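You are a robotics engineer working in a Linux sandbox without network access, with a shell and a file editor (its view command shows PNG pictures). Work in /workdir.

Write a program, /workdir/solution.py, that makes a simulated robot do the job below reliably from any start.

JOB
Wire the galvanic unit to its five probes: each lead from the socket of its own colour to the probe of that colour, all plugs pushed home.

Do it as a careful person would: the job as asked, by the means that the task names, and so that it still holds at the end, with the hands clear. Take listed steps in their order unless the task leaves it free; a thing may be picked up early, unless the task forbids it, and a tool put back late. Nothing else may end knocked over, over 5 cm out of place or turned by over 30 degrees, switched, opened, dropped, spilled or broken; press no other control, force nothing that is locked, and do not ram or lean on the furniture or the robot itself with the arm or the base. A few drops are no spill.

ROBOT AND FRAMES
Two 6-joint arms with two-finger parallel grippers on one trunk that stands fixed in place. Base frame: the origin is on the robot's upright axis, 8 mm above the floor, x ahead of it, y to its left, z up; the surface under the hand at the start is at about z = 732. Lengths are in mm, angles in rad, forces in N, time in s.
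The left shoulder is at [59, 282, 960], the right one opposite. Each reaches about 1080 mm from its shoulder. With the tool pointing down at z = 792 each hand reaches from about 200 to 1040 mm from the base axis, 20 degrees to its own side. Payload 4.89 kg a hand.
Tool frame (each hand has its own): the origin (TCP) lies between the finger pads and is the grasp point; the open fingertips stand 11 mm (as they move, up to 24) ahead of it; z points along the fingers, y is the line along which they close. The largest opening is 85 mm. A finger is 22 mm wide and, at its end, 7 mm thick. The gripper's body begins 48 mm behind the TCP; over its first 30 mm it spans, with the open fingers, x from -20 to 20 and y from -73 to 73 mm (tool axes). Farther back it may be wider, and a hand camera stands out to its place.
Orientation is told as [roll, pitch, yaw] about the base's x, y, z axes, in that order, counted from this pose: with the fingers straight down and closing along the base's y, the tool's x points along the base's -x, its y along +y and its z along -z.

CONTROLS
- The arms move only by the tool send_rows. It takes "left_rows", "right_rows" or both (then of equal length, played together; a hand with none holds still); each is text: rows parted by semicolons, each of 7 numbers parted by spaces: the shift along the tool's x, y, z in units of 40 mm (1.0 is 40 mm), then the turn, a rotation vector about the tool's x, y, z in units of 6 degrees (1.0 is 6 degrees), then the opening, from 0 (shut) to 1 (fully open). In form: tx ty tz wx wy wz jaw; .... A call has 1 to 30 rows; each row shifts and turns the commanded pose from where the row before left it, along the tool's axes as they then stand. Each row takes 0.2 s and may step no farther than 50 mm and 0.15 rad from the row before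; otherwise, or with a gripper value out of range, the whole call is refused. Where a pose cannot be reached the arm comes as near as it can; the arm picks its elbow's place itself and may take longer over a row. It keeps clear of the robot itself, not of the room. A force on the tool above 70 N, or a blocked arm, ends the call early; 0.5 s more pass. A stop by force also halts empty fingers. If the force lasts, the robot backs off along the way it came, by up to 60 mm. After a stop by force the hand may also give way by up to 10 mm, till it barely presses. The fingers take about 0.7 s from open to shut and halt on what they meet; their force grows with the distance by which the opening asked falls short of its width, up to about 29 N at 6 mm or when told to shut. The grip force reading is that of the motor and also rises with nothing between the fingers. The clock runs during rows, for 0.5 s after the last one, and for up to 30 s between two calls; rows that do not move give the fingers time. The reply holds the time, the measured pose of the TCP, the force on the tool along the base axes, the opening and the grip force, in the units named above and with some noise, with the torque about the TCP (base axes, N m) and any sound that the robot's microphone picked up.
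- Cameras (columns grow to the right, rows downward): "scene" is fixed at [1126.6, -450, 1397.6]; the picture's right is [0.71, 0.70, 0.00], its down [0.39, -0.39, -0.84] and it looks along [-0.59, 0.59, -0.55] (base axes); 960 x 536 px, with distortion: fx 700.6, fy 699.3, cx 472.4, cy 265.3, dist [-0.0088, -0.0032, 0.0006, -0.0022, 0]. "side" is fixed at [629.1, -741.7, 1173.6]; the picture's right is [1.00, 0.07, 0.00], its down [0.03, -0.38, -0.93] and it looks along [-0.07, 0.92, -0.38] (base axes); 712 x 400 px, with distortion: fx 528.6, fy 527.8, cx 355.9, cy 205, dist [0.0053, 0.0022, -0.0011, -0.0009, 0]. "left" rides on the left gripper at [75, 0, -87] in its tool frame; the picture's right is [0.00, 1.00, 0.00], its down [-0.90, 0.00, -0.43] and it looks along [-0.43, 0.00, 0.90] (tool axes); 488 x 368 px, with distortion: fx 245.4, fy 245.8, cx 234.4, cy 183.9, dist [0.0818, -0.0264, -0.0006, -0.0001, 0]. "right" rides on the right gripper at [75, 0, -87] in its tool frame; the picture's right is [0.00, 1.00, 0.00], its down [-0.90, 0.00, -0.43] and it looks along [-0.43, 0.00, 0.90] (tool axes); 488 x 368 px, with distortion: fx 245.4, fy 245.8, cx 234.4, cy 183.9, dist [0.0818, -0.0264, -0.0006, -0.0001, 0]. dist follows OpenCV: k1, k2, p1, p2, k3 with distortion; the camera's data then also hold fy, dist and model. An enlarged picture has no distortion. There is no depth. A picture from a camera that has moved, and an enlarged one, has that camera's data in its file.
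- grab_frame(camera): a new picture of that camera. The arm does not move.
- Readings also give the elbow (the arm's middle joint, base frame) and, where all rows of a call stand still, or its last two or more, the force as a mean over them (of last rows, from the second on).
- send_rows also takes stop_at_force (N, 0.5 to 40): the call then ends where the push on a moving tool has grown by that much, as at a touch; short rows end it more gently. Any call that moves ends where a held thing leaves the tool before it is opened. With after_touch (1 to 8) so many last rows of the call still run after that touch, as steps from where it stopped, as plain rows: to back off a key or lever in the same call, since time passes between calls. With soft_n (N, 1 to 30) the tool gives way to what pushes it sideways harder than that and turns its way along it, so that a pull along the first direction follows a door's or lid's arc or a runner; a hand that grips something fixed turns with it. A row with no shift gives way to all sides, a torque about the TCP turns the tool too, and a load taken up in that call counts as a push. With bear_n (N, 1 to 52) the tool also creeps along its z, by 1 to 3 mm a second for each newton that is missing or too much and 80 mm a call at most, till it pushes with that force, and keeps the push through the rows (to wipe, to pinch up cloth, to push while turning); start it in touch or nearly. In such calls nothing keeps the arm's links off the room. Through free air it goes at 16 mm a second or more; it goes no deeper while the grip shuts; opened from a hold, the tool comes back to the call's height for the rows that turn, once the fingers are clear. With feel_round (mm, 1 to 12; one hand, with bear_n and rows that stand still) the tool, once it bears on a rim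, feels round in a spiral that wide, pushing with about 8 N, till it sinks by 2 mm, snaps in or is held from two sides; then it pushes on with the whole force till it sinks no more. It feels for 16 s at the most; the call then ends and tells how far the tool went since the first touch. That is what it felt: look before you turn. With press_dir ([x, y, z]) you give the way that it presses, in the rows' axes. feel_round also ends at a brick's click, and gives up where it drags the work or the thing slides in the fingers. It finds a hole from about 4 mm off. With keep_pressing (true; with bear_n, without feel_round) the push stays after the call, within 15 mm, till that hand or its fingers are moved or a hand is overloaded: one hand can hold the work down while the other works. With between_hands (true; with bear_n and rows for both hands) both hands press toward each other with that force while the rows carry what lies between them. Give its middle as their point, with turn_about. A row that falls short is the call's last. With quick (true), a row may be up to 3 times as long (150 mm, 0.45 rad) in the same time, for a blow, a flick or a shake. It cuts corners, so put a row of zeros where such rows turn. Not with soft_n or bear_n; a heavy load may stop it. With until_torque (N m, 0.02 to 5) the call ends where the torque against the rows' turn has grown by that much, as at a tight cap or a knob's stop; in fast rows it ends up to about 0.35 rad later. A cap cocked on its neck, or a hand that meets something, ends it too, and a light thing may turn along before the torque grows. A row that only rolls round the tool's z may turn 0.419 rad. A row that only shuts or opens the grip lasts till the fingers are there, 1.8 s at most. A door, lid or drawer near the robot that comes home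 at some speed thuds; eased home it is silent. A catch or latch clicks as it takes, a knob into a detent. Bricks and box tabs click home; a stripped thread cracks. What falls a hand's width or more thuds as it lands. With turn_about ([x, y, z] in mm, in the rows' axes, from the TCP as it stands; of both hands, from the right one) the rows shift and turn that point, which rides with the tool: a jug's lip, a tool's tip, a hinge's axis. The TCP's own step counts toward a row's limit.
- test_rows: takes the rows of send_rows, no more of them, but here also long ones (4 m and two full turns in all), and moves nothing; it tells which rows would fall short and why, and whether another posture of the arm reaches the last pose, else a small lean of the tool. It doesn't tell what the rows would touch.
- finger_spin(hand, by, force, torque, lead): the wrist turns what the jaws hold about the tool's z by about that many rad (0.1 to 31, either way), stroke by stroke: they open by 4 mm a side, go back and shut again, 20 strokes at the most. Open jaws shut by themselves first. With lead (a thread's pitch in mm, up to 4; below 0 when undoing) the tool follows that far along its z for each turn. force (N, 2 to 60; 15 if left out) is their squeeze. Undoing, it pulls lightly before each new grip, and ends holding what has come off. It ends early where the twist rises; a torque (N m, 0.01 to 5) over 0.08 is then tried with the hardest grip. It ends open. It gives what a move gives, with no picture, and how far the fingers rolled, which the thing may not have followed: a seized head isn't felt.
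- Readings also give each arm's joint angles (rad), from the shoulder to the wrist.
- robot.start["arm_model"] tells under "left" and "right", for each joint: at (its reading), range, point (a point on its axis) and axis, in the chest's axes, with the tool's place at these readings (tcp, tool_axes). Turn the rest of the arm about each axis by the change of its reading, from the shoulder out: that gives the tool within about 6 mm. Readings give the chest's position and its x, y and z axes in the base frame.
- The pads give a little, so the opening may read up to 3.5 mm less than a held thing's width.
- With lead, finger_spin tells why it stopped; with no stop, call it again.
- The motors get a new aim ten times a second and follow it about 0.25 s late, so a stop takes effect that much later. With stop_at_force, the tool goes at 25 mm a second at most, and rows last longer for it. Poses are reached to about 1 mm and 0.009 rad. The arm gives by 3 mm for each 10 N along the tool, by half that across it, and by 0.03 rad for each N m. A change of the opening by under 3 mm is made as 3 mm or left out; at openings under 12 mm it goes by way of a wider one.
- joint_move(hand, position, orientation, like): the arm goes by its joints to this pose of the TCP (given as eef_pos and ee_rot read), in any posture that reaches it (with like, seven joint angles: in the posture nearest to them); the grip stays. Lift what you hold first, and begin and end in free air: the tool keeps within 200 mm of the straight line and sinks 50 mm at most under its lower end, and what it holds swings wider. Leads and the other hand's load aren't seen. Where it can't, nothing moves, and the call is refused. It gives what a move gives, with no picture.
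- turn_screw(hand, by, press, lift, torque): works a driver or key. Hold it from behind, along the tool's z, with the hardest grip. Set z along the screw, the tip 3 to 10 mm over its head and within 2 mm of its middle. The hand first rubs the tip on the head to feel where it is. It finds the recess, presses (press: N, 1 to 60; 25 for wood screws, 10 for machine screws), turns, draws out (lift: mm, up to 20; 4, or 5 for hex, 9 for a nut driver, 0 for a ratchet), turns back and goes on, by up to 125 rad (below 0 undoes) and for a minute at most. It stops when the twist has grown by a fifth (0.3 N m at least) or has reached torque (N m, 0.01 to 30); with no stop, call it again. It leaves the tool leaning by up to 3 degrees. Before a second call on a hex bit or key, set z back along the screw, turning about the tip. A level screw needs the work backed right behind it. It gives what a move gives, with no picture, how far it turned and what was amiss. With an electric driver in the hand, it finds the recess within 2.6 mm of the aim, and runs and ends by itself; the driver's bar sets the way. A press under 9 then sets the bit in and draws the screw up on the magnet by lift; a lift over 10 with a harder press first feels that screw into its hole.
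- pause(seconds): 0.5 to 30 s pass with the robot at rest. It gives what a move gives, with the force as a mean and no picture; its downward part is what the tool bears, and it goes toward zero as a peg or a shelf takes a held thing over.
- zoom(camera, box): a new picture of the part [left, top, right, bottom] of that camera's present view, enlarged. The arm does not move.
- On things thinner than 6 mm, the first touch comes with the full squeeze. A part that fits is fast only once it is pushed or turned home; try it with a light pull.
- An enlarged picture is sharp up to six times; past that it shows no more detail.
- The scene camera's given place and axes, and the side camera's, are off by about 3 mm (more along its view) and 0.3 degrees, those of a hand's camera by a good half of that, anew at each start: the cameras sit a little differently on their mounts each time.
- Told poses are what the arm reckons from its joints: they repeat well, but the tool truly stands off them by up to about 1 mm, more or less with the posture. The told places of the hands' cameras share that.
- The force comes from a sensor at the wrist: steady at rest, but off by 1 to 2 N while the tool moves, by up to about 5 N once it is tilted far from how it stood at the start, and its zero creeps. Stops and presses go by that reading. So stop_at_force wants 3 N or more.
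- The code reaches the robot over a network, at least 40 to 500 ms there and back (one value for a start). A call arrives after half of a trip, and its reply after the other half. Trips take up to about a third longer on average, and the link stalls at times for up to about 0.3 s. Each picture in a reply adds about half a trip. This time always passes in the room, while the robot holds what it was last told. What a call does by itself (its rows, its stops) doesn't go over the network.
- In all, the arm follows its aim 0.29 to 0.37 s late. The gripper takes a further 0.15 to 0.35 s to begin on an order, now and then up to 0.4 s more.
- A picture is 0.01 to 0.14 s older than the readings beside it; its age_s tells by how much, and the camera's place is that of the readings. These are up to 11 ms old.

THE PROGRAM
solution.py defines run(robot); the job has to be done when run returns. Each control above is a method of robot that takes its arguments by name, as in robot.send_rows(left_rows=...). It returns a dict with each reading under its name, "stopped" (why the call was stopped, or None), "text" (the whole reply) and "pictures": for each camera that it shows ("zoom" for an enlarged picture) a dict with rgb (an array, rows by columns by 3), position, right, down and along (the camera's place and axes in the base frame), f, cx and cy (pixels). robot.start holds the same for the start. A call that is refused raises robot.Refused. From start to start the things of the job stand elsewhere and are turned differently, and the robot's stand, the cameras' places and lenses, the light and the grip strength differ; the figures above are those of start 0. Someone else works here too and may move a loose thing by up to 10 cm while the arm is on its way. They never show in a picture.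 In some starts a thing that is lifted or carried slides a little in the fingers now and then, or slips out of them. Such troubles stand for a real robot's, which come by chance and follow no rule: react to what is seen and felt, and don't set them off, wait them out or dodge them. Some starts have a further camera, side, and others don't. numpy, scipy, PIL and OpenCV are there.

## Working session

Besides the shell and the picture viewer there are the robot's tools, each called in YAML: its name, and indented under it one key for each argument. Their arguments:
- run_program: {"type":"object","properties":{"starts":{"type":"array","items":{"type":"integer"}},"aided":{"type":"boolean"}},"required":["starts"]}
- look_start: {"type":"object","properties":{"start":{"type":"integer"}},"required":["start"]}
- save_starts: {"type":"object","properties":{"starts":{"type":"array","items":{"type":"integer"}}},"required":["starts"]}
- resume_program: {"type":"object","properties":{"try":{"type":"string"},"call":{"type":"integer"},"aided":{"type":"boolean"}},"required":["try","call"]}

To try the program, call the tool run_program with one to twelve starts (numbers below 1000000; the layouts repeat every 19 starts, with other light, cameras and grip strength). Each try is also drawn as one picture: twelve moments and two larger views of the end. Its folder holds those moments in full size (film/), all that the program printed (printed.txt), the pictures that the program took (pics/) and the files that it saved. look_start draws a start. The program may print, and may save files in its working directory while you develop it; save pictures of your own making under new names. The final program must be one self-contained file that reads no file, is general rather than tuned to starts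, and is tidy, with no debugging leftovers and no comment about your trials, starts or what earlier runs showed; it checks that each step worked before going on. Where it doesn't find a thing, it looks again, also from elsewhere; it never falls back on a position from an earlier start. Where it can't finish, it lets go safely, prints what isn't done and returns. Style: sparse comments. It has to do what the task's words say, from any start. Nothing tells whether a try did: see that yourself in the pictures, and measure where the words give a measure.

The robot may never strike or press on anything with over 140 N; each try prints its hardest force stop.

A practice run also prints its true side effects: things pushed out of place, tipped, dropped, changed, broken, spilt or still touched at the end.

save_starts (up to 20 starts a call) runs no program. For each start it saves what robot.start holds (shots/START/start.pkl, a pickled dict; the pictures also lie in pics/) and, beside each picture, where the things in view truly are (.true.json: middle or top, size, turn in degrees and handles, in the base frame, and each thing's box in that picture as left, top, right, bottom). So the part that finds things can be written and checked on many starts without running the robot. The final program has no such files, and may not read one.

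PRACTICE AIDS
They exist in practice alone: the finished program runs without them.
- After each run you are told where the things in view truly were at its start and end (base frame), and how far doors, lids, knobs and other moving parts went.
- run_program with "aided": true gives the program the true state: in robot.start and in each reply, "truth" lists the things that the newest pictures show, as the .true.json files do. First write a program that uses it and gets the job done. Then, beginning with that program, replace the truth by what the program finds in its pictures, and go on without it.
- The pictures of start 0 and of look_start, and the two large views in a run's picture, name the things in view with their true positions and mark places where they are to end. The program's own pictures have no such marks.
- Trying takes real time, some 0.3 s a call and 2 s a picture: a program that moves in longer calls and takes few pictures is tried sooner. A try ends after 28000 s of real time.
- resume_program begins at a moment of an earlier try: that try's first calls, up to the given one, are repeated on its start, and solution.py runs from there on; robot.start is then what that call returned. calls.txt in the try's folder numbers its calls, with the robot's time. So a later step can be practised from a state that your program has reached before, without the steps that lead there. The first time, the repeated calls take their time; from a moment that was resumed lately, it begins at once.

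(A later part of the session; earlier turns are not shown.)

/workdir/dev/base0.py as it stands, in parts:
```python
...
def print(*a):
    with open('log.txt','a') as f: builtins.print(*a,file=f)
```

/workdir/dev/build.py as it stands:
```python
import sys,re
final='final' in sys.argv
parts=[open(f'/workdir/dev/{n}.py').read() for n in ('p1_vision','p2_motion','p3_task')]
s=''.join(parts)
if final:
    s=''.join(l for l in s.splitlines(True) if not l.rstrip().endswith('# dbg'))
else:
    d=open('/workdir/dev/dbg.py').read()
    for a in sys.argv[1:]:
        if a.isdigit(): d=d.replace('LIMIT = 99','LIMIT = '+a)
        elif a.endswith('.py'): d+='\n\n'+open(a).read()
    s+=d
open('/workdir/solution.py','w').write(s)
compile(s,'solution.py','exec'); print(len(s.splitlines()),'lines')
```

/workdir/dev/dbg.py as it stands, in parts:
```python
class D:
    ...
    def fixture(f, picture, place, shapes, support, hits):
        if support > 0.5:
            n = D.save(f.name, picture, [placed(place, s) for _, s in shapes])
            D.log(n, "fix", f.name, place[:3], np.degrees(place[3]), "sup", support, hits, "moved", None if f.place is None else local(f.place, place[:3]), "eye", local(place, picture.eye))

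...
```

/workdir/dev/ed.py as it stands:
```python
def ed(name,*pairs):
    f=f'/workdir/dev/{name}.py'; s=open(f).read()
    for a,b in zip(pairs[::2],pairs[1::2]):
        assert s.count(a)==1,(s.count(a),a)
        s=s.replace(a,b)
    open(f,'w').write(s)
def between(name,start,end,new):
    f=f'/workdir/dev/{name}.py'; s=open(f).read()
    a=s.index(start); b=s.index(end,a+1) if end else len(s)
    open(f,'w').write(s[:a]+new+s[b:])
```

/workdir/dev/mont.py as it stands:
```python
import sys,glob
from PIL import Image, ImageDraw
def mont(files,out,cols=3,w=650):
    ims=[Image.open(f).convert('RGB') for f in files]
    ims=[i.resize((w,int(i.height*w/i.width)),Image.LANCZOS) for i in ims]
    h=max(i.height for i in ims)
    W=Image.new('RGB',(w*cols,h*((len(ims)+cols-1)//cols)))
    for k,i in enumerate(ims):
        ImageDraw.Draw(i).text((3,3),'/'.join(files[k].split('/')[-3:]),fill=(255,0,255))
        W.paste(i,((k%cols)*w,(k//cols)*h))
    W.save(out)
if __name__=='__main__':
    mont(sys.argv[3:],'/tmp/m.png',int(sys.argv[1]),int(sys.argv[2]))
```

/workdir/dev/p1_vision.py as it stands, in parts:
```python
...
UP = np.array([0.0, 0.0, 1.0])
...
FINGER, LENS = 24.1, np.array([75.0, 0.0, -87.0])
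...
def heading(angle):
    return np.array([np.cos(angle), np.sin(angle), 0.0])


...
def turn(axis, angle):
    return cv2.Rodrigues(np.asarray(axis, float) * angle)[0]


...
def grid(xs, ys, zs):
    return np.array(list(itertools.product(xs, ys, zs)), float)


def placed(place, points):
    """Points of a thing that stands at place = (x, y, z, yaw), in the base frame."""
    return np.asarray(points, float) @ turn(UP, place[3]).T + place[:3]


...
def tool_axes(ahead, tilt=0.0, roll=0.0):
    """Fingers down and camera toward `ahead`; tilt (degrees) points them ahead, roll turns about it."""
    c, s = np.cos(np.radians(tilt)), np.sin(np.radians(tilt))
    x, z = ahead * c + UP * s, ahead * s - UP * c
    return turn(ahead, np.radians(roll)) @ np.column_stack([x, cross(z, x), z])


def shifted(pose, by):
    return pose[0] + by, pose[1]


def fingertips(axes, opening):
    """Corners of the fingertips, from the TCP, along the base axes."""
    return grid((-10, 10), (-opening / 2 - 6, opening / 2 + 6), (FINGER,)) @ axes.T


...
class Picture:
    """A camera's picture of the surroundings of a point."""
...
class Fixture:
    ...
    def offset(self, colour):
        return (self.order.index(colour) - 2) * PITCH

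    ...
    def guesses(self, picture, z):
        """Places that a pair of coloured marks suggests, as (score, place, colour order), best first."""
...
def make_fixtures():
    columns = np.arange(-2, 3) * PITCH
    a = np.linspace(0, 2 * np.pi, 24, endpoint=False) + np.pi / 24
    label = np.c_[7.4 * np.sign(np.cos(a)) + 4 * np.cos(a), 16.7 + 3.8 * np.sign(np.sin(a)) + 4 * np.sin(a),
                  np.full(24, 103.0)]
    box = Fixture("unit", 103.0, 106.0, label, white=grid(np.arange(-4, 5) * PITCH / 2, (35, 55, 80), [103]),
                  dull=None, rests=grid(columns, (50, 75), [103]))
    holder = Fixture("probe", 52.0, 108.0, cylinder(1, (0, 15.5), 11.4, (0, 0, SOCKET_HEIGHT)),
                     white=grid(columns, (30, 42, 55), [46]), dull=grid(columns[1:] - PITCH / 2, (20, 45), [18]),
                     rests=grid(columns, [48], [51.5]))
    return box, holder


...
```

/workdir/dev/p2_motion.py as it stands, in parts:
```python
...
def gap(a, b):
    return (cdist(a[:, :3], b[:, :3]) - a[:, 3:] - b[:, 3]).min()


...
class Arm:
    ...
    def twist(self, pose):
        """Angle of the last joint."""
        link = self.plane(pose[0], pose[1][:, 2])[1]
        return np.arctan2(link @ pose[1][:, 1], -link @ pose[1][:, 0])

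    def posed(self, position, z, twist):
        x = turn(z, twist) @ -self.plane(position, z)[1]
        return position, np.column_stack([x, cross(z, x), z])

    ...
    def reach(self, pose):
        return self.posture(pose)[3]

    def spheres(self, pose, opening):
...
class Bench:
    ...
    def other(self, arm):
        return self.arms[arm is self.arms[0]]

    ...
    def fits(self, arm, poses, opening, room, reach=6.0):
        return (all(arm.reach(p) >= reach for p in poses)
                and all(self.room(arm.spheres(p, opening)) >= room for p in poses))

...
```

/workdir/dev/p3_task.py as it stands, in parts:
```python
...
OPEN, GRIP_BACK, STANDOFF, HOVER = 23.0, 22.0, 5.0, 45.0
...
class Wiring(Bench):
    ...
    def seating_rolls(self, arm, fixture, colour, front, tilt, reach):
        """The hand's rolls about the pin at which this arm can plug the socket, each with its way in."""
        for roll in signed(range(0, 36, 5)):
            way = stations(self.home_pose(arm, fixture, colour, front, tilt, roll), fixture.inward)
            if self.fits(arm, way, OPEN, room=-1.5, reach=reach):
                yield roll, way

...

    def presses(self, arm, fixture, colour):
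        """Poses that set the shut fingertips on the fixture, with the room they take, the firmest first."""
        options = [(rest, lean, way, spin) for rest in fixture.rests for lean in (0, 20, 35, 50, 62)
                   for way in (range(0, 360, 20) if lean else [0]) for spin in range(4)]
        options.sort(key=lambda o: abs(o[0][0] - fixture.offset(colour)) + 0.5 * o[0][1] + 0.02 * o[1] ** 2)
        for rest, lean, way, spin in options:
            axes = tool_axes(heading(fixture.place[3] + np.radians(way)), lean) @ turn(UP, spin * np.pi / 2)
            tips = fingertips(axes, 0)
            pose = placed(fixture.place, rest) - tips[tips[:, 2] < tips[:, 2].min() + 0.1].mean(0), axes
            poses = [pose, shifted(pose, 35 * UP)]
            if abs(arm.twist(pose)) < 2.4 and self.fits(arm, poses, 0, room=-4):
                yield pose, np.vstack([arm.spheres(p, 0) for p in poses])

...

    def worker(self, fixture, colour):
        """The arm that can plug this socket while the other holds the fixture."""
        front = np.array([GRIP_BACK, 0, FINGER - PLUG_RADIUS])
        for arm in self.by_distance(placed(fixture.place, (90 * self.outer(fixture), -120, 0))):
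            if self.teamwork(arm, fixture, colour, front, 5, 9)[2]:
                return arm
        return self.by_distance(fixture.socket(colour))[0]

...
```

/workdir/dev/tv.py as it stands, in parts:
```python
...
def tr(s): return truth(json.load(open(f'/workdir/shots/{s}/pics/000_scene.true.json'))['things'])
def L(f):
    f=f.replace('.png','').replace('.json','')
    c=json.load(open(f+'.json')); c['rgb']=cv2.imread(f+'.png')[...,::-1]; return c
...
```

View /tmp/m.png

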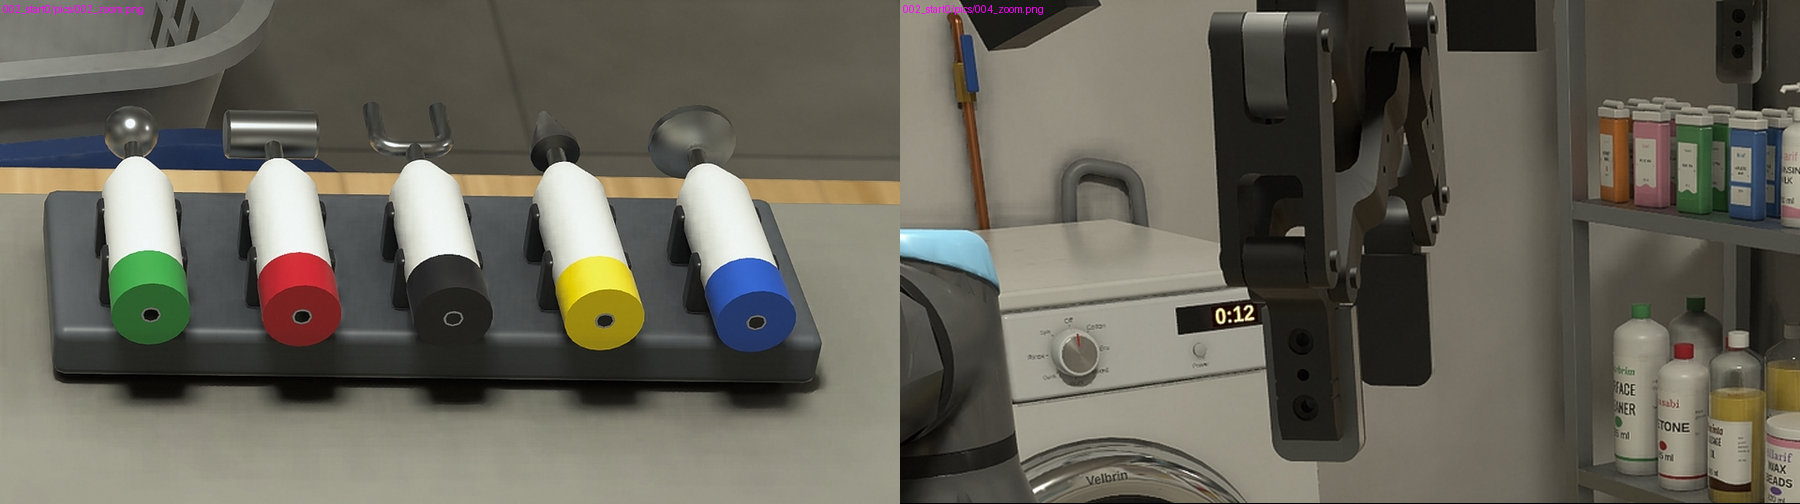

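```bash
cd /workdir/dev && python3 - <<'EOF'
from ed import *
between('p3_task','    def presses(','    def worker','''    def presses(self, arm, fixture, colour, swept):
        """Poses that set the shut fingertips on the fixture, clear of the other arm; the firmest first."""
        options = [(rest, lean, way) for rest in fixture.rests for lean in (0, 12, 22, 30, 37, 43, 49, 55, 62)
                   for way in (range(0, 360, 15) if lean else [0])]
        options.sort(key=lambda o: abs(o[0][0] - fixture.offset(colour)) + 0.5 * o[0][1] + 0.02 * o[1] ** 2)
        for rest, lean, way in options:
            spot, leaning = placed(fixture.place, rest), tool_axes(heading(fixture.place[3] + np.radians(way)), lean)
            z = leaning[:, 2]
            wrist = np.array([(*(spot - back * z), 41) for back in (136, 204, 282)])
            if gap(wrist, swept) < 22 or arm.reach(arm.posed(spot - FINGER * z, z, 0.0)) < 0:
                continue
            for spin in range(4):
                axes = leaning @ turn(UP, spin * np.pi / 2)
                tips = fingertips(axes, 0)
                pose = spot - tips[tips[:, 2] < tips[:, 2].min() + 0.1].mean(0), axes
                poses = [pose, shifted(pose, 35 * UP)]
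                if (abs(arm.twist(pose)) < 2.8 and all(gap(arm.spheres(p, 0), swept) > 22 for p in poses)
                        and self.fits(arm, poses, 0, room=-4)):
                    yield pose

    def teamwork(self, arm, fixture, colour, front, tilt, reach):
        """A roll and way in for the plugging hand, and the poses in which the other can hold the fixture."""
        rolls = list(self.seating_rolls(arm, fixture, colour, front, tilt, reach))
        for roll, way in rolls:
            swept = np.vstack([arm.spheres(p, OPEN) for p in way])
            poses = list(itertools.islice(self.presses(self.other(arm), fixture, colour, swept), 30))
            if len(poses) > 1:
                return roll, way, poses
        return (*rolls[0], []) if rolls else (None, None, [])

''')
ed('p1_vision','grid(columns, [48], [51.5])','grid(columns, [51], [51.5])')
EOF
cd .. && python3 dev/build.py && python3 dev/tplan.py
```

```text
1272 lines
 0 |gre R      89   L      93   |blu R      -42  L      -40  |red R      89   L      -40  |bla R      -42  L      -40  |yel R      89   L      -40  7s
 2 |gre R      42   L      38   |blu R      42   L      -37  |red R   5  86   L      -37  |bla Rf40-10-93  L      -37  |yel Rf30   42   L      -37  7s
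 8 |gre R      89   L   10 1    |blu R      -42  L      -38  |red R      89   Lf30   -40  |bla R      -42  L      -40  |yel R      89   Lf40   -39  8s
 9 |gre L      -86  L   30 8    |blu L      -86  L      -133 |red L   -1048   L   10 -37  |bla L      -86  L      -41  |yel L      -42  L      -87  18s
17 |gre R      89   L   -5 46   |blu R      -42  L      -38  |red R      89   L      -40  |bla R      -42  L      -40  |yel R      89   L      -40  7s
```

run_program:
  starts: [1,2,3,5,8,9]

```text
start 1: the program ran to its end; ended at 45 s after 42 calls; force stops 0; side effects: none; picture: runs/008_start1/film.png
truly, at the start (base frame, mm): yellow lead middle [822.0, -38.0, 750.0]; yellow plug middle [652.0, -213.0, 753.0], turned -45.0 degrees; yellow plug middle [993.0, 136.0, 753.0], turned 136.0 degrees; black lead middle [743.0, -72.0, 750.0]; black plug middle [573.0, -247.0, 753.0], turned 159.0 degrees; black plug middle [914.0, 101.0, 753.0], turned -51.0 degrees; red lead middle [775.0, 8.0, 750.0]; red plug middle [606.0, -168.0, 753.0], turned 136.0 degrees; red plug middle [947.0, 181.0, 753.0], turned -45.0 degrees; blue lead middle [695.0, -26.0, 750.0]; blue plug middle [525.0, -201.0, 753.0], turned -45.0 degrees; blue plug middle [866.0, 148.0, 753.0], turned 136.0 degrees; green lead middle [728.0, 54.0, 750.0]; green plug middle [558.0, -121.0, 753.0], turned 159.0 degrees; green plug middle [899.0, 228.0, 753.0], turned -51.0 degrees; probe holder middle [723.0, 213.0, 774.0], turned 46.0 degrees
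truly, at the end (base frame, mm): yellow lead middle [822.0, -38.0, 750.0]; yellow plug middle [652.0, -213.0, 753.0], turned -45.0 degrees; yellow plug middle [993.0, 136.0, 753.0], turned 136.0 degrees; black lead middle [743.0, -72.0, 750.0]; black plug middle [573.0, -247.0, 753.0], turned 159.0 degrees; black plug middle [914.0, 101.0, 753.0], turned -51.0 degrees; red lead middle [775.0, 8.0, 750.0]; red plug middle [606.0, -168.0, 753.0], turned 136.0 degrees; red plug middle [947.0, 181.0, 753.0], turned -45.0 degrees; blue lead middle [695.0, -26.0, 750.0]; blue plug middle [525.0, -201.0, 753.0], turned -45.0 degrees; blue plug middle [866.0, 148.0, 753.0], turned 136.0 degrees; green lead middle [728.0, 54.0, 750.0]; green plug middle [558.0, -121.0, 753.0], turned 159.0 degrees; green plug middle [899.0, 228.0, 753.0], turned -51.0 degrees; galvanic unit middle [514.0, -2.0, 799.0], turned 46.0 degrees
the probe sockets were not found
Not done: red plug at the unit, yellow plug at the unit, green plug at the unit, blue plug at the unit, black plug at the unit, red plug at the probe, yellow plug at the probe, green plug at the probe, blue plug at the probe, black plug at the probe

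start 2: the program ran to its end; ended at 65 s after 53 calls; force stops 0; side effects: none; picture: runs/008_start2/film.png
truly, at the start (base frame, mm): yellow lead middle [807.0, 136.0, 749.0]; yellow plug middle [989.0, -27.0, 753.0], turned 47.0 degrees; yellow plug middle [626.0, 299.0, 753.0], turned -131.0 degrees; black lead middle [845.0, 58.0, 749.0]; black plug middle [1027.0, -104.0, 753.0], turned -109.0 degrees; black plug middle [664.0, 222.0, 753.0], turned 41.0 degrees; red lead middle [763.0, 87.0, 749.0]; red plug middle [946.0, -75.0, 753.0], turned -131.0 degrees; red plug middle [583.0, 251.0, 753.0], turned 47.0 degrees; blue lead middle [801.0, 9.0, 749.0]; blue plug middle [983.0, -154.0, 753.0], turned 47.0 degrees; blue plug middle [620.0, 172.0, 753.0], turned -131.0 degrees; green lead middle [719.0, 38.0, 749.0]; green plug middle [902.0, -124.0, 753.0], turned -109.0 degrees; green plug middle [539.0, 202.0, 753.0], turned 41.0 degrees; probe holder middle [561.0, 26.0, 774.0], turned 138.0 degrees
truly, at the end (base frame, mm): yellow lead middle [807.0, 136.0, 749.0]; yellow plug middle [989.0, -27.0, 753.0], turned 47.0 degrees; yellow plug middle [626.0, 299.0, 753.0], turned -131.0 degrees; black lead middle [845.0, 58.0, 749.0]; black plug middle [1027.0, -104.0, 753.0], turned -109.0 degrees; black plug middle [664.0, 222.0, 753.0], turned 41.0 degrees; red lead middle [763.0, 87.0, 749.0]; red plug middle [946.0, -75.0, 753.0], turned -131.0 degrees; red plug middle [583.0, 251.0, 753.0], turned 47.0 degrees; blue lead middle [801.0, 9.0, 749.0]; blue plug middle [983.0, -154.0, 753.0], turned 47.0 degrees; blue plug middle [620.0, 172.0, 753.0], turned -131.0 degrees; green lead middle [719.0, 38.0, 749.0];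 green plug middle [902.0, -124.0, 753.0], turned -109.0 degrees; green plug middle [539.0, 202.0, 753.0], turned 41.0 degrees; probe holder middle [561.0, 26.0, 774.0], turned 138.0 degrees
the unit sockets were not found
Not done: red plug at the unit, yellow plug at the unit, green plug at the unit, blue plug at the unit, black plug at the unit, red plug at the probe, yellow plug at the probe, green plug at the probe, blue plug at the probe, black plug at the probe

start 3: the program ran to its end; ended at 549 s after 421 calls; force stops 0; side effects: none; picture: runs/008_start3/film.png
truly, at the start (base frame, mm): yellow lead middle [844.0, -53.0, 748.0]; yellow plug middle [673.0, -227.0, 751.0], turned -45.0 degrees; yellow plug middle [1016.0, 120.0, 751.0], turned 136.0 degrees; black lead middle [764.0, -87.0, 748.0]; black plug middle [594.0, -261.0, 751.0], turned 158.0 degrees; black plug middle [937.0, 86.0, 751.0], turned -51.0 degrees; red lead middle [797.0, -7.0, 748.0]; red plug middle [627.0, -182.0, 751.0], turned 136.0 degrees; red plug middle [970.0, 165.0, 751.0], turned -45.0 degrees; blue lead middle [717.0, -40.0, 748.0]; blue plug middle [546.0, -214.0, 751.0], turned -45.0 degrees; blue plug middle [889.0, 133.0, 751.0], turned 136.0 degrees; green lead middle [750.0, 40.0, 748.0]; green plug middle [579.0, -135.0, 751.0], turned 158.0 degrees; green plug middle [922.0, 212.0, 751.0], turned -51.0 degrees; probe holder middle [746.0, 199.0, 772.0], turned 45.0 degrees
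truly, at the end (base frame, mm): yellow lead middle [844.0, -53.0, 748.0]; yellow plug middle [673.0, -227.0, 751.0], turned -49.0 degrees; yellow plug middle [1016.0, 120.0, 751.0], turned 142.0 degrees; black lead middle [781.0, -79.0, 749.0]; black plug middle [612.0, -240.0, 751.0], turned -27.0 degrees; black plug middle [938.0, 90.0, 751.0], turned 154.0 degrees; red lead middle [783.0, -78.0, 756.0]; red plug middle [623.0, -175.0, 752.0], turned 74.0 degrees; red plug middle [761.0, 119.0, 785.0], turned 43.0 degrees; blue lead middle [787.0, 28.0, 761.0]; blue plug middle [615.0, -29.0, 785.0], turned -139.0 degrees; blue plug middle [858.0, 217.0, 785.0], turned 43.0 degrees; green lead middle [757.0, -35.0, 767.0]; green plug middle [583.0, -62.0, 785.0], turned -136.0 degrees; green plug middle [729.0, 87.0, 785.0], turned -133.0 degrees; galvanic unit middle [536.0, -16.0, 797.0], turned 45.0 degrees
the hand did not meet the probe
the unit sockets were not where they had been seen
the unit sockets were not where they had been seen
the unit sockets were not where they had been seen
the unit sockets were not where they had been seen
the black plug is not where it was seen
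the black plug is not where it was seen
the black plug is not where it was seen
the black plug is not where it was seen
the black plug slid in the fingers
the black plug is not where it was seen
the black plug is not where it was seen
the black plug is not where it was seen
Not done: red plug at the unit, yellow plug at the unit, black plug at the unit, yellow plug at the probe, black plug at the probe

start 5: the program ran to its end; ended at 591 s after 453 calls; force stops 0; side effects: none; picture: runs/008_start5/film.png
truly, at the start (base frame, mm): yellow lead middle [821.0, -21.0, 752.0]; yellow plug middle [658.0, -202.0, 755.0], turned -43.0 degrees; yellow plug middle [985.0, 160.0, 755.0], turned 138.0 degrees; black lead middle [743.0, -58.0, 752.0]; black plug middle [581.0, -240.0, 755.0], turned 161.0 degrees; black plug middle [908.0, 122.0, 755.0], turned -49.0 degrees; red lead middle [772.0, 23.0, 752.0]; red plug middle [610.0, -159.0, 755.0], turned 138.0 degrees; red plug middle [938.0, 203.0, 755.0], turned -43.0 degrees; blue lead middle [694.0, -14.0, 752.0]; blue plug middle [531.0, -195.0, 755.0], turned -43.0 degrees; blue plug middle [858.0, 167.0, 755.0], turned 138.0 degrees; green lead middle [723.0, 68.0, 752.0]; green plug middle [561.0, -114.0, 755.0], turned 161.0 degrees; green plug middle [888.0, 248.0, 755.0], turned -49.0 degrees; galvanic unit middle [512.0, 3.0, 801.0], turned 48.0 degrees
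truly, at the end (base frame, mm): yellow lead middle [829.0, -26.0, 752.0]; yellow plug middle [671.0, -209.0, 756.0], turned 127.0 degrees; yellow plug middle [986.0, 159.0, 756.0], turned -52.0 degrees; black lead middle [749.0, -63.0, 752.0]; black plug middle [583.0, -241.0, 755.0], turned -170.0 degrees; black plug middle [907.0, 122.0, 756.0], turned 148.0 degrees; red lead middle [755.0, -56.0, 761.0]; red plug middle [611.0, -157.0, 756.0], turned 75.0 degrees; red plug middle [730.0, 148.0, 789.0], turned 47.0 degrees; blue lead middle [758.0, 14.0, 759.0]; blue plug middle [592.0, -7.0, 789.0], turned 61.0 degrees; blue plug middle [891.0, 199.0, 756.0], turned -22.0 degrees; green lead middle [731.0, -22.0, 771.0]; green plug middle [560.0, -41.0, 789.0], turned -139.0 degrees; green plug middle [700.0, 114.0, 789.0], turned 47.0 degrees; probe holder middle [712.0, 226.0, 776.0], turned 48.0 degrees
the probe sockets were not where they had been seen
the probe sockets were not where they had been seen
the probe sockets were not where they had been seen
the probe sockets were not where they had been seen
the unit sockets were not where they had been seen
the unit sockets were not where they had been seen
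the unit sockets were not where they had been seen
the unit sockets were not where they had been seen
the black plug is not seen in the fingers
the black plug is not seen in the fingers
the black plug is not seen in the fingers
the black plug is not seen in the fingers
Not done: red plug at the unit, yellow plug at the unit, black plug at the unit, yellow plug at the probe, blue plug at the probe, black plug at the probe

start 8: the program ran to its end; ended at 615 s after 454 calls; force stops 0; side effects: none; picture: runs/008_start8/film.png
truly, at the start (base frame, mm): yellow lead middle [879.0, 4.0, 753.0]; yellow plug middle [701.0, -163.0, 757.0], turned -48.0 degrees; yellow plug middle [1058.0, 169.0, 757.0], turned 134.0 degrees; black lead middle [798.0, -27.0, 753.0]; black plug middle [621.0, -194.0, 757.0], turned 156.0 degrees; black plug middle [978.0, 138.0, 757.0], turned -54.0 degrees; red lead middle [834.0, 52.0, 753.0]; red plug middle [657.0, -116.0, 757.0], turned 134.0 degrees; red plug middle [1015.0, 216.0, 757.0], turned -48.0 degrees; blue lead middle [753.0, 22.0, 753.0]; blue plug middle [575.0, -145.0, 757.0], turned -48.0 degrees; blue plug middle [932.0, 187.0, 757.0], turned 134.0 degrees; green lead middle [789.0, 100.0, 753.0]; green plug middle [612.0, -67.0, 757.0], turned 156.0 degrees; green plug middle [969.0, 265.0, 757.0], turned -54.0 degrees; galvanic unit middle [573.0, 54.0, 802.0], turned 43.0 degrees
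truly, at the end (base frame, mm): yellow lead middle [878.0, 5.0, 753.0]; yellow plug middle [702.0, -164.0, 757.0], turned 136.0 degrees; yellow plug middle [1059.0, 169.0, 757.0], turned 155.0 degrees; black lead middle [805.0, -35.0, 753.0]; black plug middle [621.0, -194.0, 757.0], turned 144.0 degrees; black plug middle [977.0, 137.0, 757.0], turned -47.0 degrees; red lead middle [832.0, -72.0, 752.0]; red plug middle [650.0, -109.0, 757.0], turned -110.0 degrees; red plug middle [935.0, 120.0, 757.0], turned 147.0 degrees; blue lead middle [826.0, 84.0, 767.0]; blue plug middle [652.0, 37.0, 790.0], turned 56.0 degrees; blue plug middle [903.0, 273.0, 790.0], turned 40.0 degrees; green lead middle [792.0, 31.0, 769.0]; green plug middle [619.0, 5.0, 790.0], turned -141.0 degrees; green plug middle [765.0, 150.0, 790.0], turned -88.0 degrees; galvanic unit middle [574.0, 54.0, 802.0], turned 43.0 degrees
the green plug did not go home
the unit sockets were not where they had been seen
the unit sockets were not where they had been seen
the unit sockets were not where they had been seen
the unit sockets were not where they had been seen
something lies under the fingers
something lies under the fingers
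something lies under the fingers
something lies under the fingers
the black plug is not where it was seen
the black plug is not where it was seen
the black plug is not where it was seen
the black plug is not where it was seen
Not done: red plug at the unit, yellow plug at the unit, black plug at the unit, red plug at the probe, yellow plug at the probe, black plug at the probe

start 9: the program ran to its end; ended at 890 s after 507 calls; force stops 0; side effects: none; picture: runs/008_start9/film.png
truly, at the start (base frame, mm): yellow lead middle [674.0, 485.0, 751.0]; yellow plug middle [659.0, 241.0, 754.0], turned -4.0 degrees; yellow plug middle [690.0, 728.0, 754.0], turned 177.0 degrees; black lead middle [636.0, 407.0, 751.0]; black plug middle [622.0, 163.0, 754.0], turned -160.0 degrees; black plug middle [653.0, 650.0, 754.0], turned -10.0 degrees; red lead middle [608.0, 489.0, 751.0]; red plug middle [595.0, 245.0, 754.0], turned 177.0 degrees; red plug middle [626.0, 732.0, 754.0], turned -4.0 degrees; blue lead middle [570.0, 411.0, 751.0]; blue plug middle [555.0, 167.0, 754.0], turned -4.0 degrees; blue plug middle [586.0, 654.0, 754.0], turned 177.0 degrees; green lead middle [542.0, 493.0, 751.0]; green plug middle [528.0, 249.0, 754.0], turned -160.0 degrees; green plug middle [559.0, 736.0, 754.0], turned -10.0 degrees; galvanic unit middle [417.0, 310.0, 800.0], turned 86.0 degrees
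truly, at the end (base frame, mm): yellow lead middle [560.0, 453.0, 780.0]; yellow plug middle [479.0, 262.0, 788.0], turned -97.0 degrees; yellow plug middle [504.0, 653.0, 788.0], turned 92.0 degrees; black lead middle [620.0, 440.0, 757.0]; black plug middle [627.0, 204.0, 754.0], turned 175.0 degrees; black plug middle [502.0, 607.0, 788.0], turned 77.0 degrees; red lead middle [623.0, 435.0, 759.0]; red plug middle [559.0, 238.0, 754.0], turned 151.0 degrees; red plug middle [498.0, 561.0, 788.0], turned 85.0 degrees; blue lead middle [581.0, 511.0, 764.0]; blue plug middle [486.0, 354.0, 788.0], turned 117.0 degrees; blue plug middle [506.0, 699.0, 788.0], turned 85.0 degrees; green lead middle [594.0, 444.0, 765.0]; green plug middle [482.0, 308.0, 788.0], turned -97.0 degrees; green plug middle [496.0, 515.0, 788.0], turned 86.0 degrees; probe holder middle [434.0, 611.0, 775.0], turned 87.0 degrees
the red plug did not go home
the red plug slid in the fingers
the red plug slid in the fingers
the red plug did not go home
the black plug is not seen in the fingers
the black plug is not seen in the fingers
the black plug is not seen in the fingers
the black plug is not seen in the fingers
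Not done: red plug at the unit, black plug at the unit
```

```bash
cd /workdir; for s in 1 2; do grep -v '  - ' runs/008_start$s/log.txt | cut -c1-200 | head -5; done; cat > /tmp/a.py <<'EOF'
import sys; sys.path.insert(0,'/workdir/dev')
from tv import *
import glob
for s,k in ((1,1),(2,0)):
    for f in sorted(glob.glob(f'runs/008_start{s}/pics/*t.png'))[2:6]:
        O,u,v,pl=tr(s); P=Picture(L(f),O); g=make_fixtures()[k].guesses(P,750.)
        print(f,g[:1])
EOF
python3 /tmp/a.py; grep -B4 'TROUBLE' runs/008_start3/log.txt | grep -v '  - ' | cut -c1-200 | head -30
```

```text
   4.2 d001 fix probe [595.5  65.6 747.3] 137.77 sup 4.89 4 moved None eye [ -0.6  -3.2 306.0]
runs/008_start1/pics/005_left.png [(np.float64(3.734015464782715), array([794. , 208.7, 750. ,   0.8]), ('red', 'black', 'yellow', 'blue', 'green'))]
runs/008_start1/pics/008_left.png [(np.float64(4.175470924377442), array([761.5, 176.1, 750. ,   0.8]), ('green', 'red', 'black', 'yellow', 'blue'))]
runs/008_start1/pics/012_left.png [(np.float64(1.33031165599823), array([752.9, 187.3, 750. ,  -2.3]), ('yellow', 'blue', 'black', 'red', 'green'))]
runs/008_start1/pics/015_left.png []
runs/008_start2/pics/005_left.png [(np.float64(2.5679013110973217), array([563.8,  64.7, 750. ,  -0.7]), ('black', 'blue', 'yellow', 'red', 'green'))]
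runs/008_start2/pics/011_right.png [(np.float64(3.6913579481619374), array([ 819.4, -135.4,  750. ,    2.4]), ('red', 'yellow', 'green', 'blue', 'black'))]
runs/008_start2/pics/014_right.png [(np.float64(3.3879624472724066), array([ 796.8, -160.6,  750. ,   -0.8]), ('black', 'blue', 'green', 'yellow', 'red'))]
runs/008_start2/pics/017_right.png [(np.float64(3.8333332538604736), array([ 818.5, -133.6,  750. ,    2.4]), ('red', 'yellow', 'green', 'blue', 'black'))]
  98.6 TEXT right the right forearm leant on something, up to 55 N hardest press of base, trunk or arm so far: 51 N
  98.6 TROUBLE the hand did not meet the probe
--
 308.2 TEXT right hardest press of base, trunk or arm so far: 51 N
 311.9 TEXT right hardest press of base, trunk or arm so far: 51 N
 311.9 d044 fix unit [574.3 -51.1 744.6] 45.12 sup 4.86 4 moved None eye [ -6.2  10.7 354.2]
 311.9 TROUBLE the unit sockets were not where they had been seen
--
 338.4 TEXT right hardest press of base, trunk or arm so far: 51 N
 341.0 TEXT right hardest press of base, trunk or arm so far: 51 N
 341.0 d052 fix unit [574.5 -51.3 744.5] 45.12 sup 4.86 4 moved None eye [ -6.6  11.2 354.1]
 341.0 TROUBLE the unit sockets were not where they had been seen
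--
 368.2 TEXT right hardest press of base, trunk or arm so far: 51 N
 370.7 TEXT right hardest press of base, trunk or arm so far: 51 N
 370.7 d060 fix unit [574.4 -51.3 744.6] 45.12 sup 4.79 4 moved None eye [ -6.5  11.4 354.0]
 370.7 TROUBLE the unit sockets were not where they had been seen
--
 397.9 TEXT right hardest press of base, trunk or arm so far: 51 N
 400.6 TEXT right hardest press of base, trunk or arm so far: 51 N
 400.6 d068 fix unit [574.3 -51.2 744.7] 45.08 sup 4.66 4 moved None eye [ -7.2  11.6 353.9]
 400.6 TROUBLE the unit sockets were not where they had been seen
--
 464.3 crowding 0 at [-145.2 -161.4    5.8] 180.29
 466.6 TEXT right hardest press of base, trunk or arm so far: 51 N
 466.6 d079 hover
 466.6 TROUBLE the black plug is not where it was seen
--
 469.3 crowding 0 at [-145.5 -161.3    5.8] 179.80
 471.6 TEXT right hardest press of base, trunk or arm so far: 51 N
```

```bash
cd /workdir && grep -c leant runs/008_*/log.txt; grep -B8 -A3 -m1 'leant' runs/008_start3/log.txt | cut -c1-200; grep -h ' press ' runs/008_*/log.txt | grep -v TEXT | awk '{printf "%s ", $NF}'; grep -h 'refused\|no route' runs/008_*/log.txt | cut -c1-200 | head; python3 dev/mont.py 2 960 $(ls runs/008_start3/d*trouble.jpg | head -1) runs/008_start3/pics/000_scene.png
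```

```text
runs/008_start1/log.txt:0
runs/008_start2/log.txt:0
runs/008_start3/log.txt:2
runs/008_start5/log.txt:0
runs/008_start8/log.txt:14
runs/008_start9/log.txt:0
  84.9   - l 13 [757.0  67.5 850.6] err [ 0.1  0.1 -0.2] F [0.3 0.5 0.2] w 11.80 
  84.9 d015 fix probe [781.3 162.9 751.5] 45.38 sup 3.46 4 moved [-6.0  2.6  5.9] eye [-84.5  17.5 192.9]
  84.9 no route right [674.5 148.1 842.2] 9.16
  84.9 no route right [674.5 148.1 842.2] 9.16
  92.7   - r 30 [646.1 145.8 854.3] err [-0.3 -0.1  0.6] F [ 0.5 -1.4 -1.1] w 0.00 
  94.9   - r 3 [671.9 144.6 842.2] err [-0.9  0.4  0.6] F [ 0.8 -1.7 -1.5] w 0.00 
  95.8   - r 1 [671.9 144.6 827.2] err [-0.5  0.2  1.2] F [ 1.0 -1.2 -1.1] w 0.00 
  98.6   - r 11 [671.9 144.6 807.2] err [-1.3  3.8 12.0] F [ 1.3 -2.4 -0.9] w 0.00 
  98.6 TEXT right the right forearm leant on something, up to 55 N hardest press of base, trunk or arm so far: 51 N
  98.6 TROUBLE the hand did not meet the probe
 100.6   - r 6 [671.9 144.6 855.2] err [-0.6  0.3  1.2] F [ 1.0 -1.7 -1.0] w 0.00 
 100.6 TEXT right the right forearm leant on something, up to 51 N hardest press of base, trunk or arm so far: 51 N
-0.40 -0.36 N N N N N N N N N N N -0.94 N N N N N N N N N -2.58 N N N N N N N N N N -0.24 N N N N N N N N N N 0.07 -1.10 0.73 -1.00 -0.99 -0.04 -1.10 0.73 1 1 1 1 1 1 1 1 1 1 1 0.63 1 1 1 1 1 1 1 1 1 -0.83 1 1 1 1 1 1 1 1 1 0.01 1 1 1 1 1 1 1 1 1 1 1 -0.79 0.01 -1.14 -1.63 -1.04 -1.19 -1.18 -0.93 0.01 -1.74 -1.18 -1.48   84.9 no route right [674.5 148.1 842.2] 9.16
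  84.9 no route right [674.5 148.1 842.2] 9.16
 500.8 no route right [739.0 208.4 843.7] 25.19
 890.2 no route right [ 446.3 -316.4 1078.5] 43.33
 890.2 no route right [ 378.7 -334.5 1078.5] 23.67
 890.2 no route right [ 459.9 -419.9 1078.5] 43.33
 890.2 no route right [ 389.9 -419.9 1078.5] 23.67
```

View /tmp/m.png

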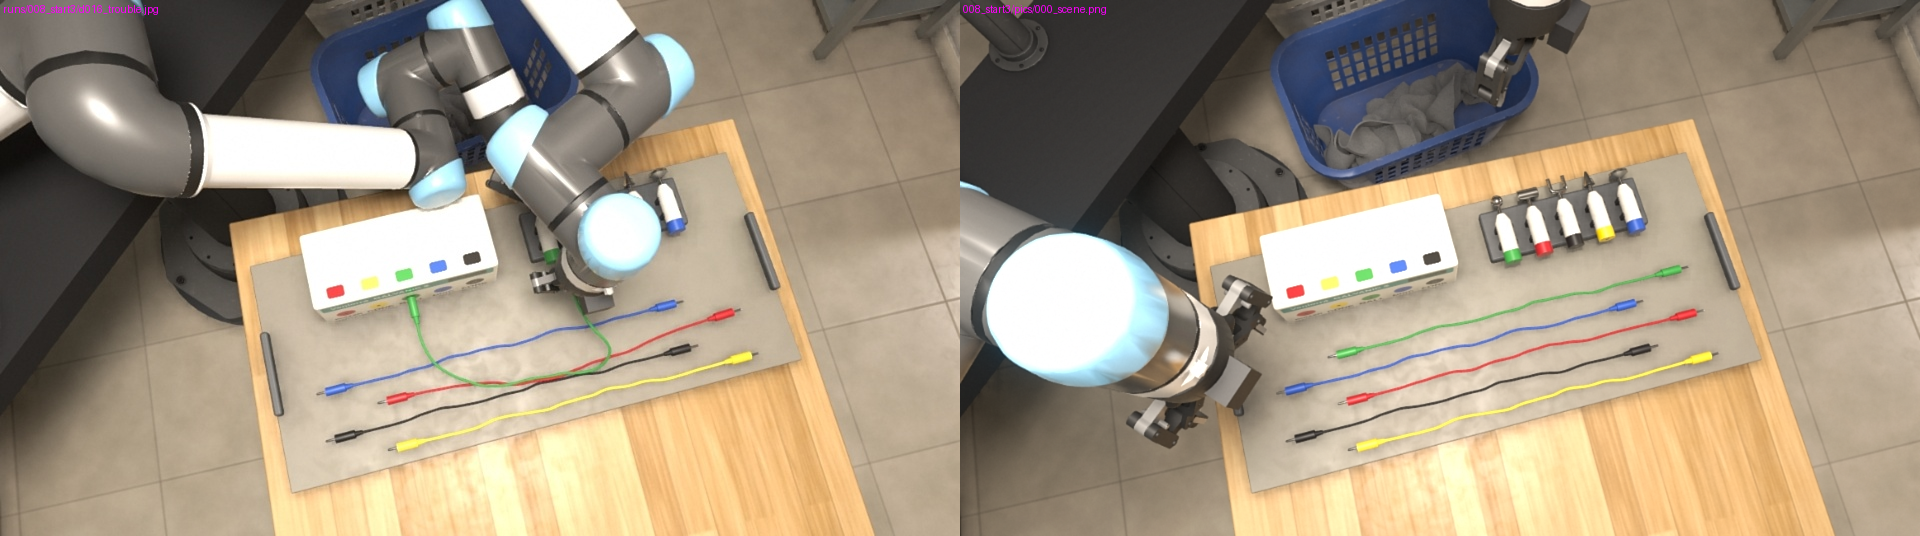

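```bash
cd /workdir && grep -v '  - \|TEXT' runs/008_start3/log.txt | sed -n '/===== red unit/,/TROUBLE/p' | head -12 | cut -c1-160; grep -v '  - \|TEXT' runs/008_start5/log.txt | sed -n '/===== blue probe/,/TROUBLE/p' | head -12 | cut -c1-160; grep -B1 'not seen' runs/008_start[59]/log.txt | grep held
```

```text
 280.1 ===== red unit right
 284.5 d038 fix unit [572.3 -51.3 745.3] 45.09 sup 3.00 3 moved [-1.3  1.9 -0.7] eye [ -65.6 -122.3  291.8]
 284.5 d039 overview [ 616.6 -187.7  751.8] 220.45 s 1.50
 284.5 crowding 0 at [ -65.5 -127.6    5.8] 175.36
 286.7 d040 hover [ 618.4 -186.3  751.8] 220.32 s 1.50
 290.8 touch right 745.12 level 746.02
 293.0 d041 held sup 0.38 off [ 3.9  1.5 -3.5]
 293.0 hold red tilt 5 front [26.1  1.5 22.2] seen [26.1  1.5 18.8]
 298.4 d042 fix unit [573.9 -52.5 745.9] 45.11 sup 2.07 1 moved [ 0.1 -1.9  0.3] eye [-93.2  21.6 198.8]
 298.4 d043 fix unit [573.9 -52.5 745.9] 45.11 sup 2.07 1 moved [ 0.1 -1.9  0.3] eye [-93.2  21.6 198.8]
 311.9 d044 fix unit [574.3 -51.1 744.6] 45.12 sup 4.86 4 moved None eye [ -6.2  10.7 354.2]
 311.9 TROUBLE the unit sockets were not where they had been seen
 184.3 ===== blue probe left
 196.4 d025 fix probe [754.5 189.1 750.4] 47.74 sup 2.36 2 moved [ 0.3 -1.9  0.8] eye [  67.4 -117.7  288.2]
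 196.4 d026 overview [887.6 188.4 755.3] 34.06 s 1.50
 196.4 crowding 0 at [ 88.8 -98.9   5.8] 346.32
 198.5 d027 hover [887.6 188.5 755.3] 33.88 s 1.50
 202.8 touch left 749.32 level 749.53
 205.2 d028 held sup 0.34 off [ 1.3  0.6 -1.8]
 205.2 hold blue tilt 5 front [23.8  0.6 22.2] seen [23.8  0.6 20.4]
 211.0 d029 fix probe [752.3 190.5 747.5] 47.82 sup 3.43 1 moved [-0.7  2.6 -1.9] eye [ 92.1  19.5 200.8]
 211.0 d030 fix probe [752.3 190.5 747.5] 47.82 sup 3.43 1 moved [-0.7  2.6 -1.9] eye [ 92.1  19.5 200.8]
 226.0 d031 fix probe [751.8 191.1 748.2] 47.82 sup 4.73 4 moved None eye [  1.6   5.5 304.1]
 226.0 TROUBLE the probe sockets were not where they had been seen
runs/008_start5/log.txt- 541.6 d101 held sup 0.00 off [-0.0 -0.0  0.0]
runs/008_start5/log.txt- 555.8 d106 held sup 0.00 off [-0.0 -0.0 -0.0]
runs/008_start5/log.txt- 570.0 d111 held sup 0.00 off [ 1.0 -0.6 -0.5]
runs/008_start5/log.txt- 584.1 d116 held sup 0.00 off [-2.3 -0.5 -1.2]
runs/008_start9/log.txt- 648.5 d076 held sup 0.00 off [-0.0  0.0  0.0]
runs/008_start9/log.txt- 666.6 d081 held sup 0.00 off [-0.0  0.0 -0.0]
runs/008_start9/log.txt- 682.6 d086 held sup 0.00 off [-0.0 -0.0  0.0]
runs/008_start9/log.txt- 698.8 d091 held sup 0.00 off [-3.0 -0.7  1.4]
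```

```bash
cd /workdir && python3 dev/mont.py 4 490 runs/008_start1/pics/008_left.png runs/008_start2/pics/011_right.png runs/008_start3/d042*.jpg runs/008_start5/d029*.jpg runs/008_start3/d079*.jpg runs/008_start5/d101*.jpg runs/008_start9/d076*.jpg $(ls runs/008_start8/*hover.jpg | tail -1)
```

```text
(no output)
```

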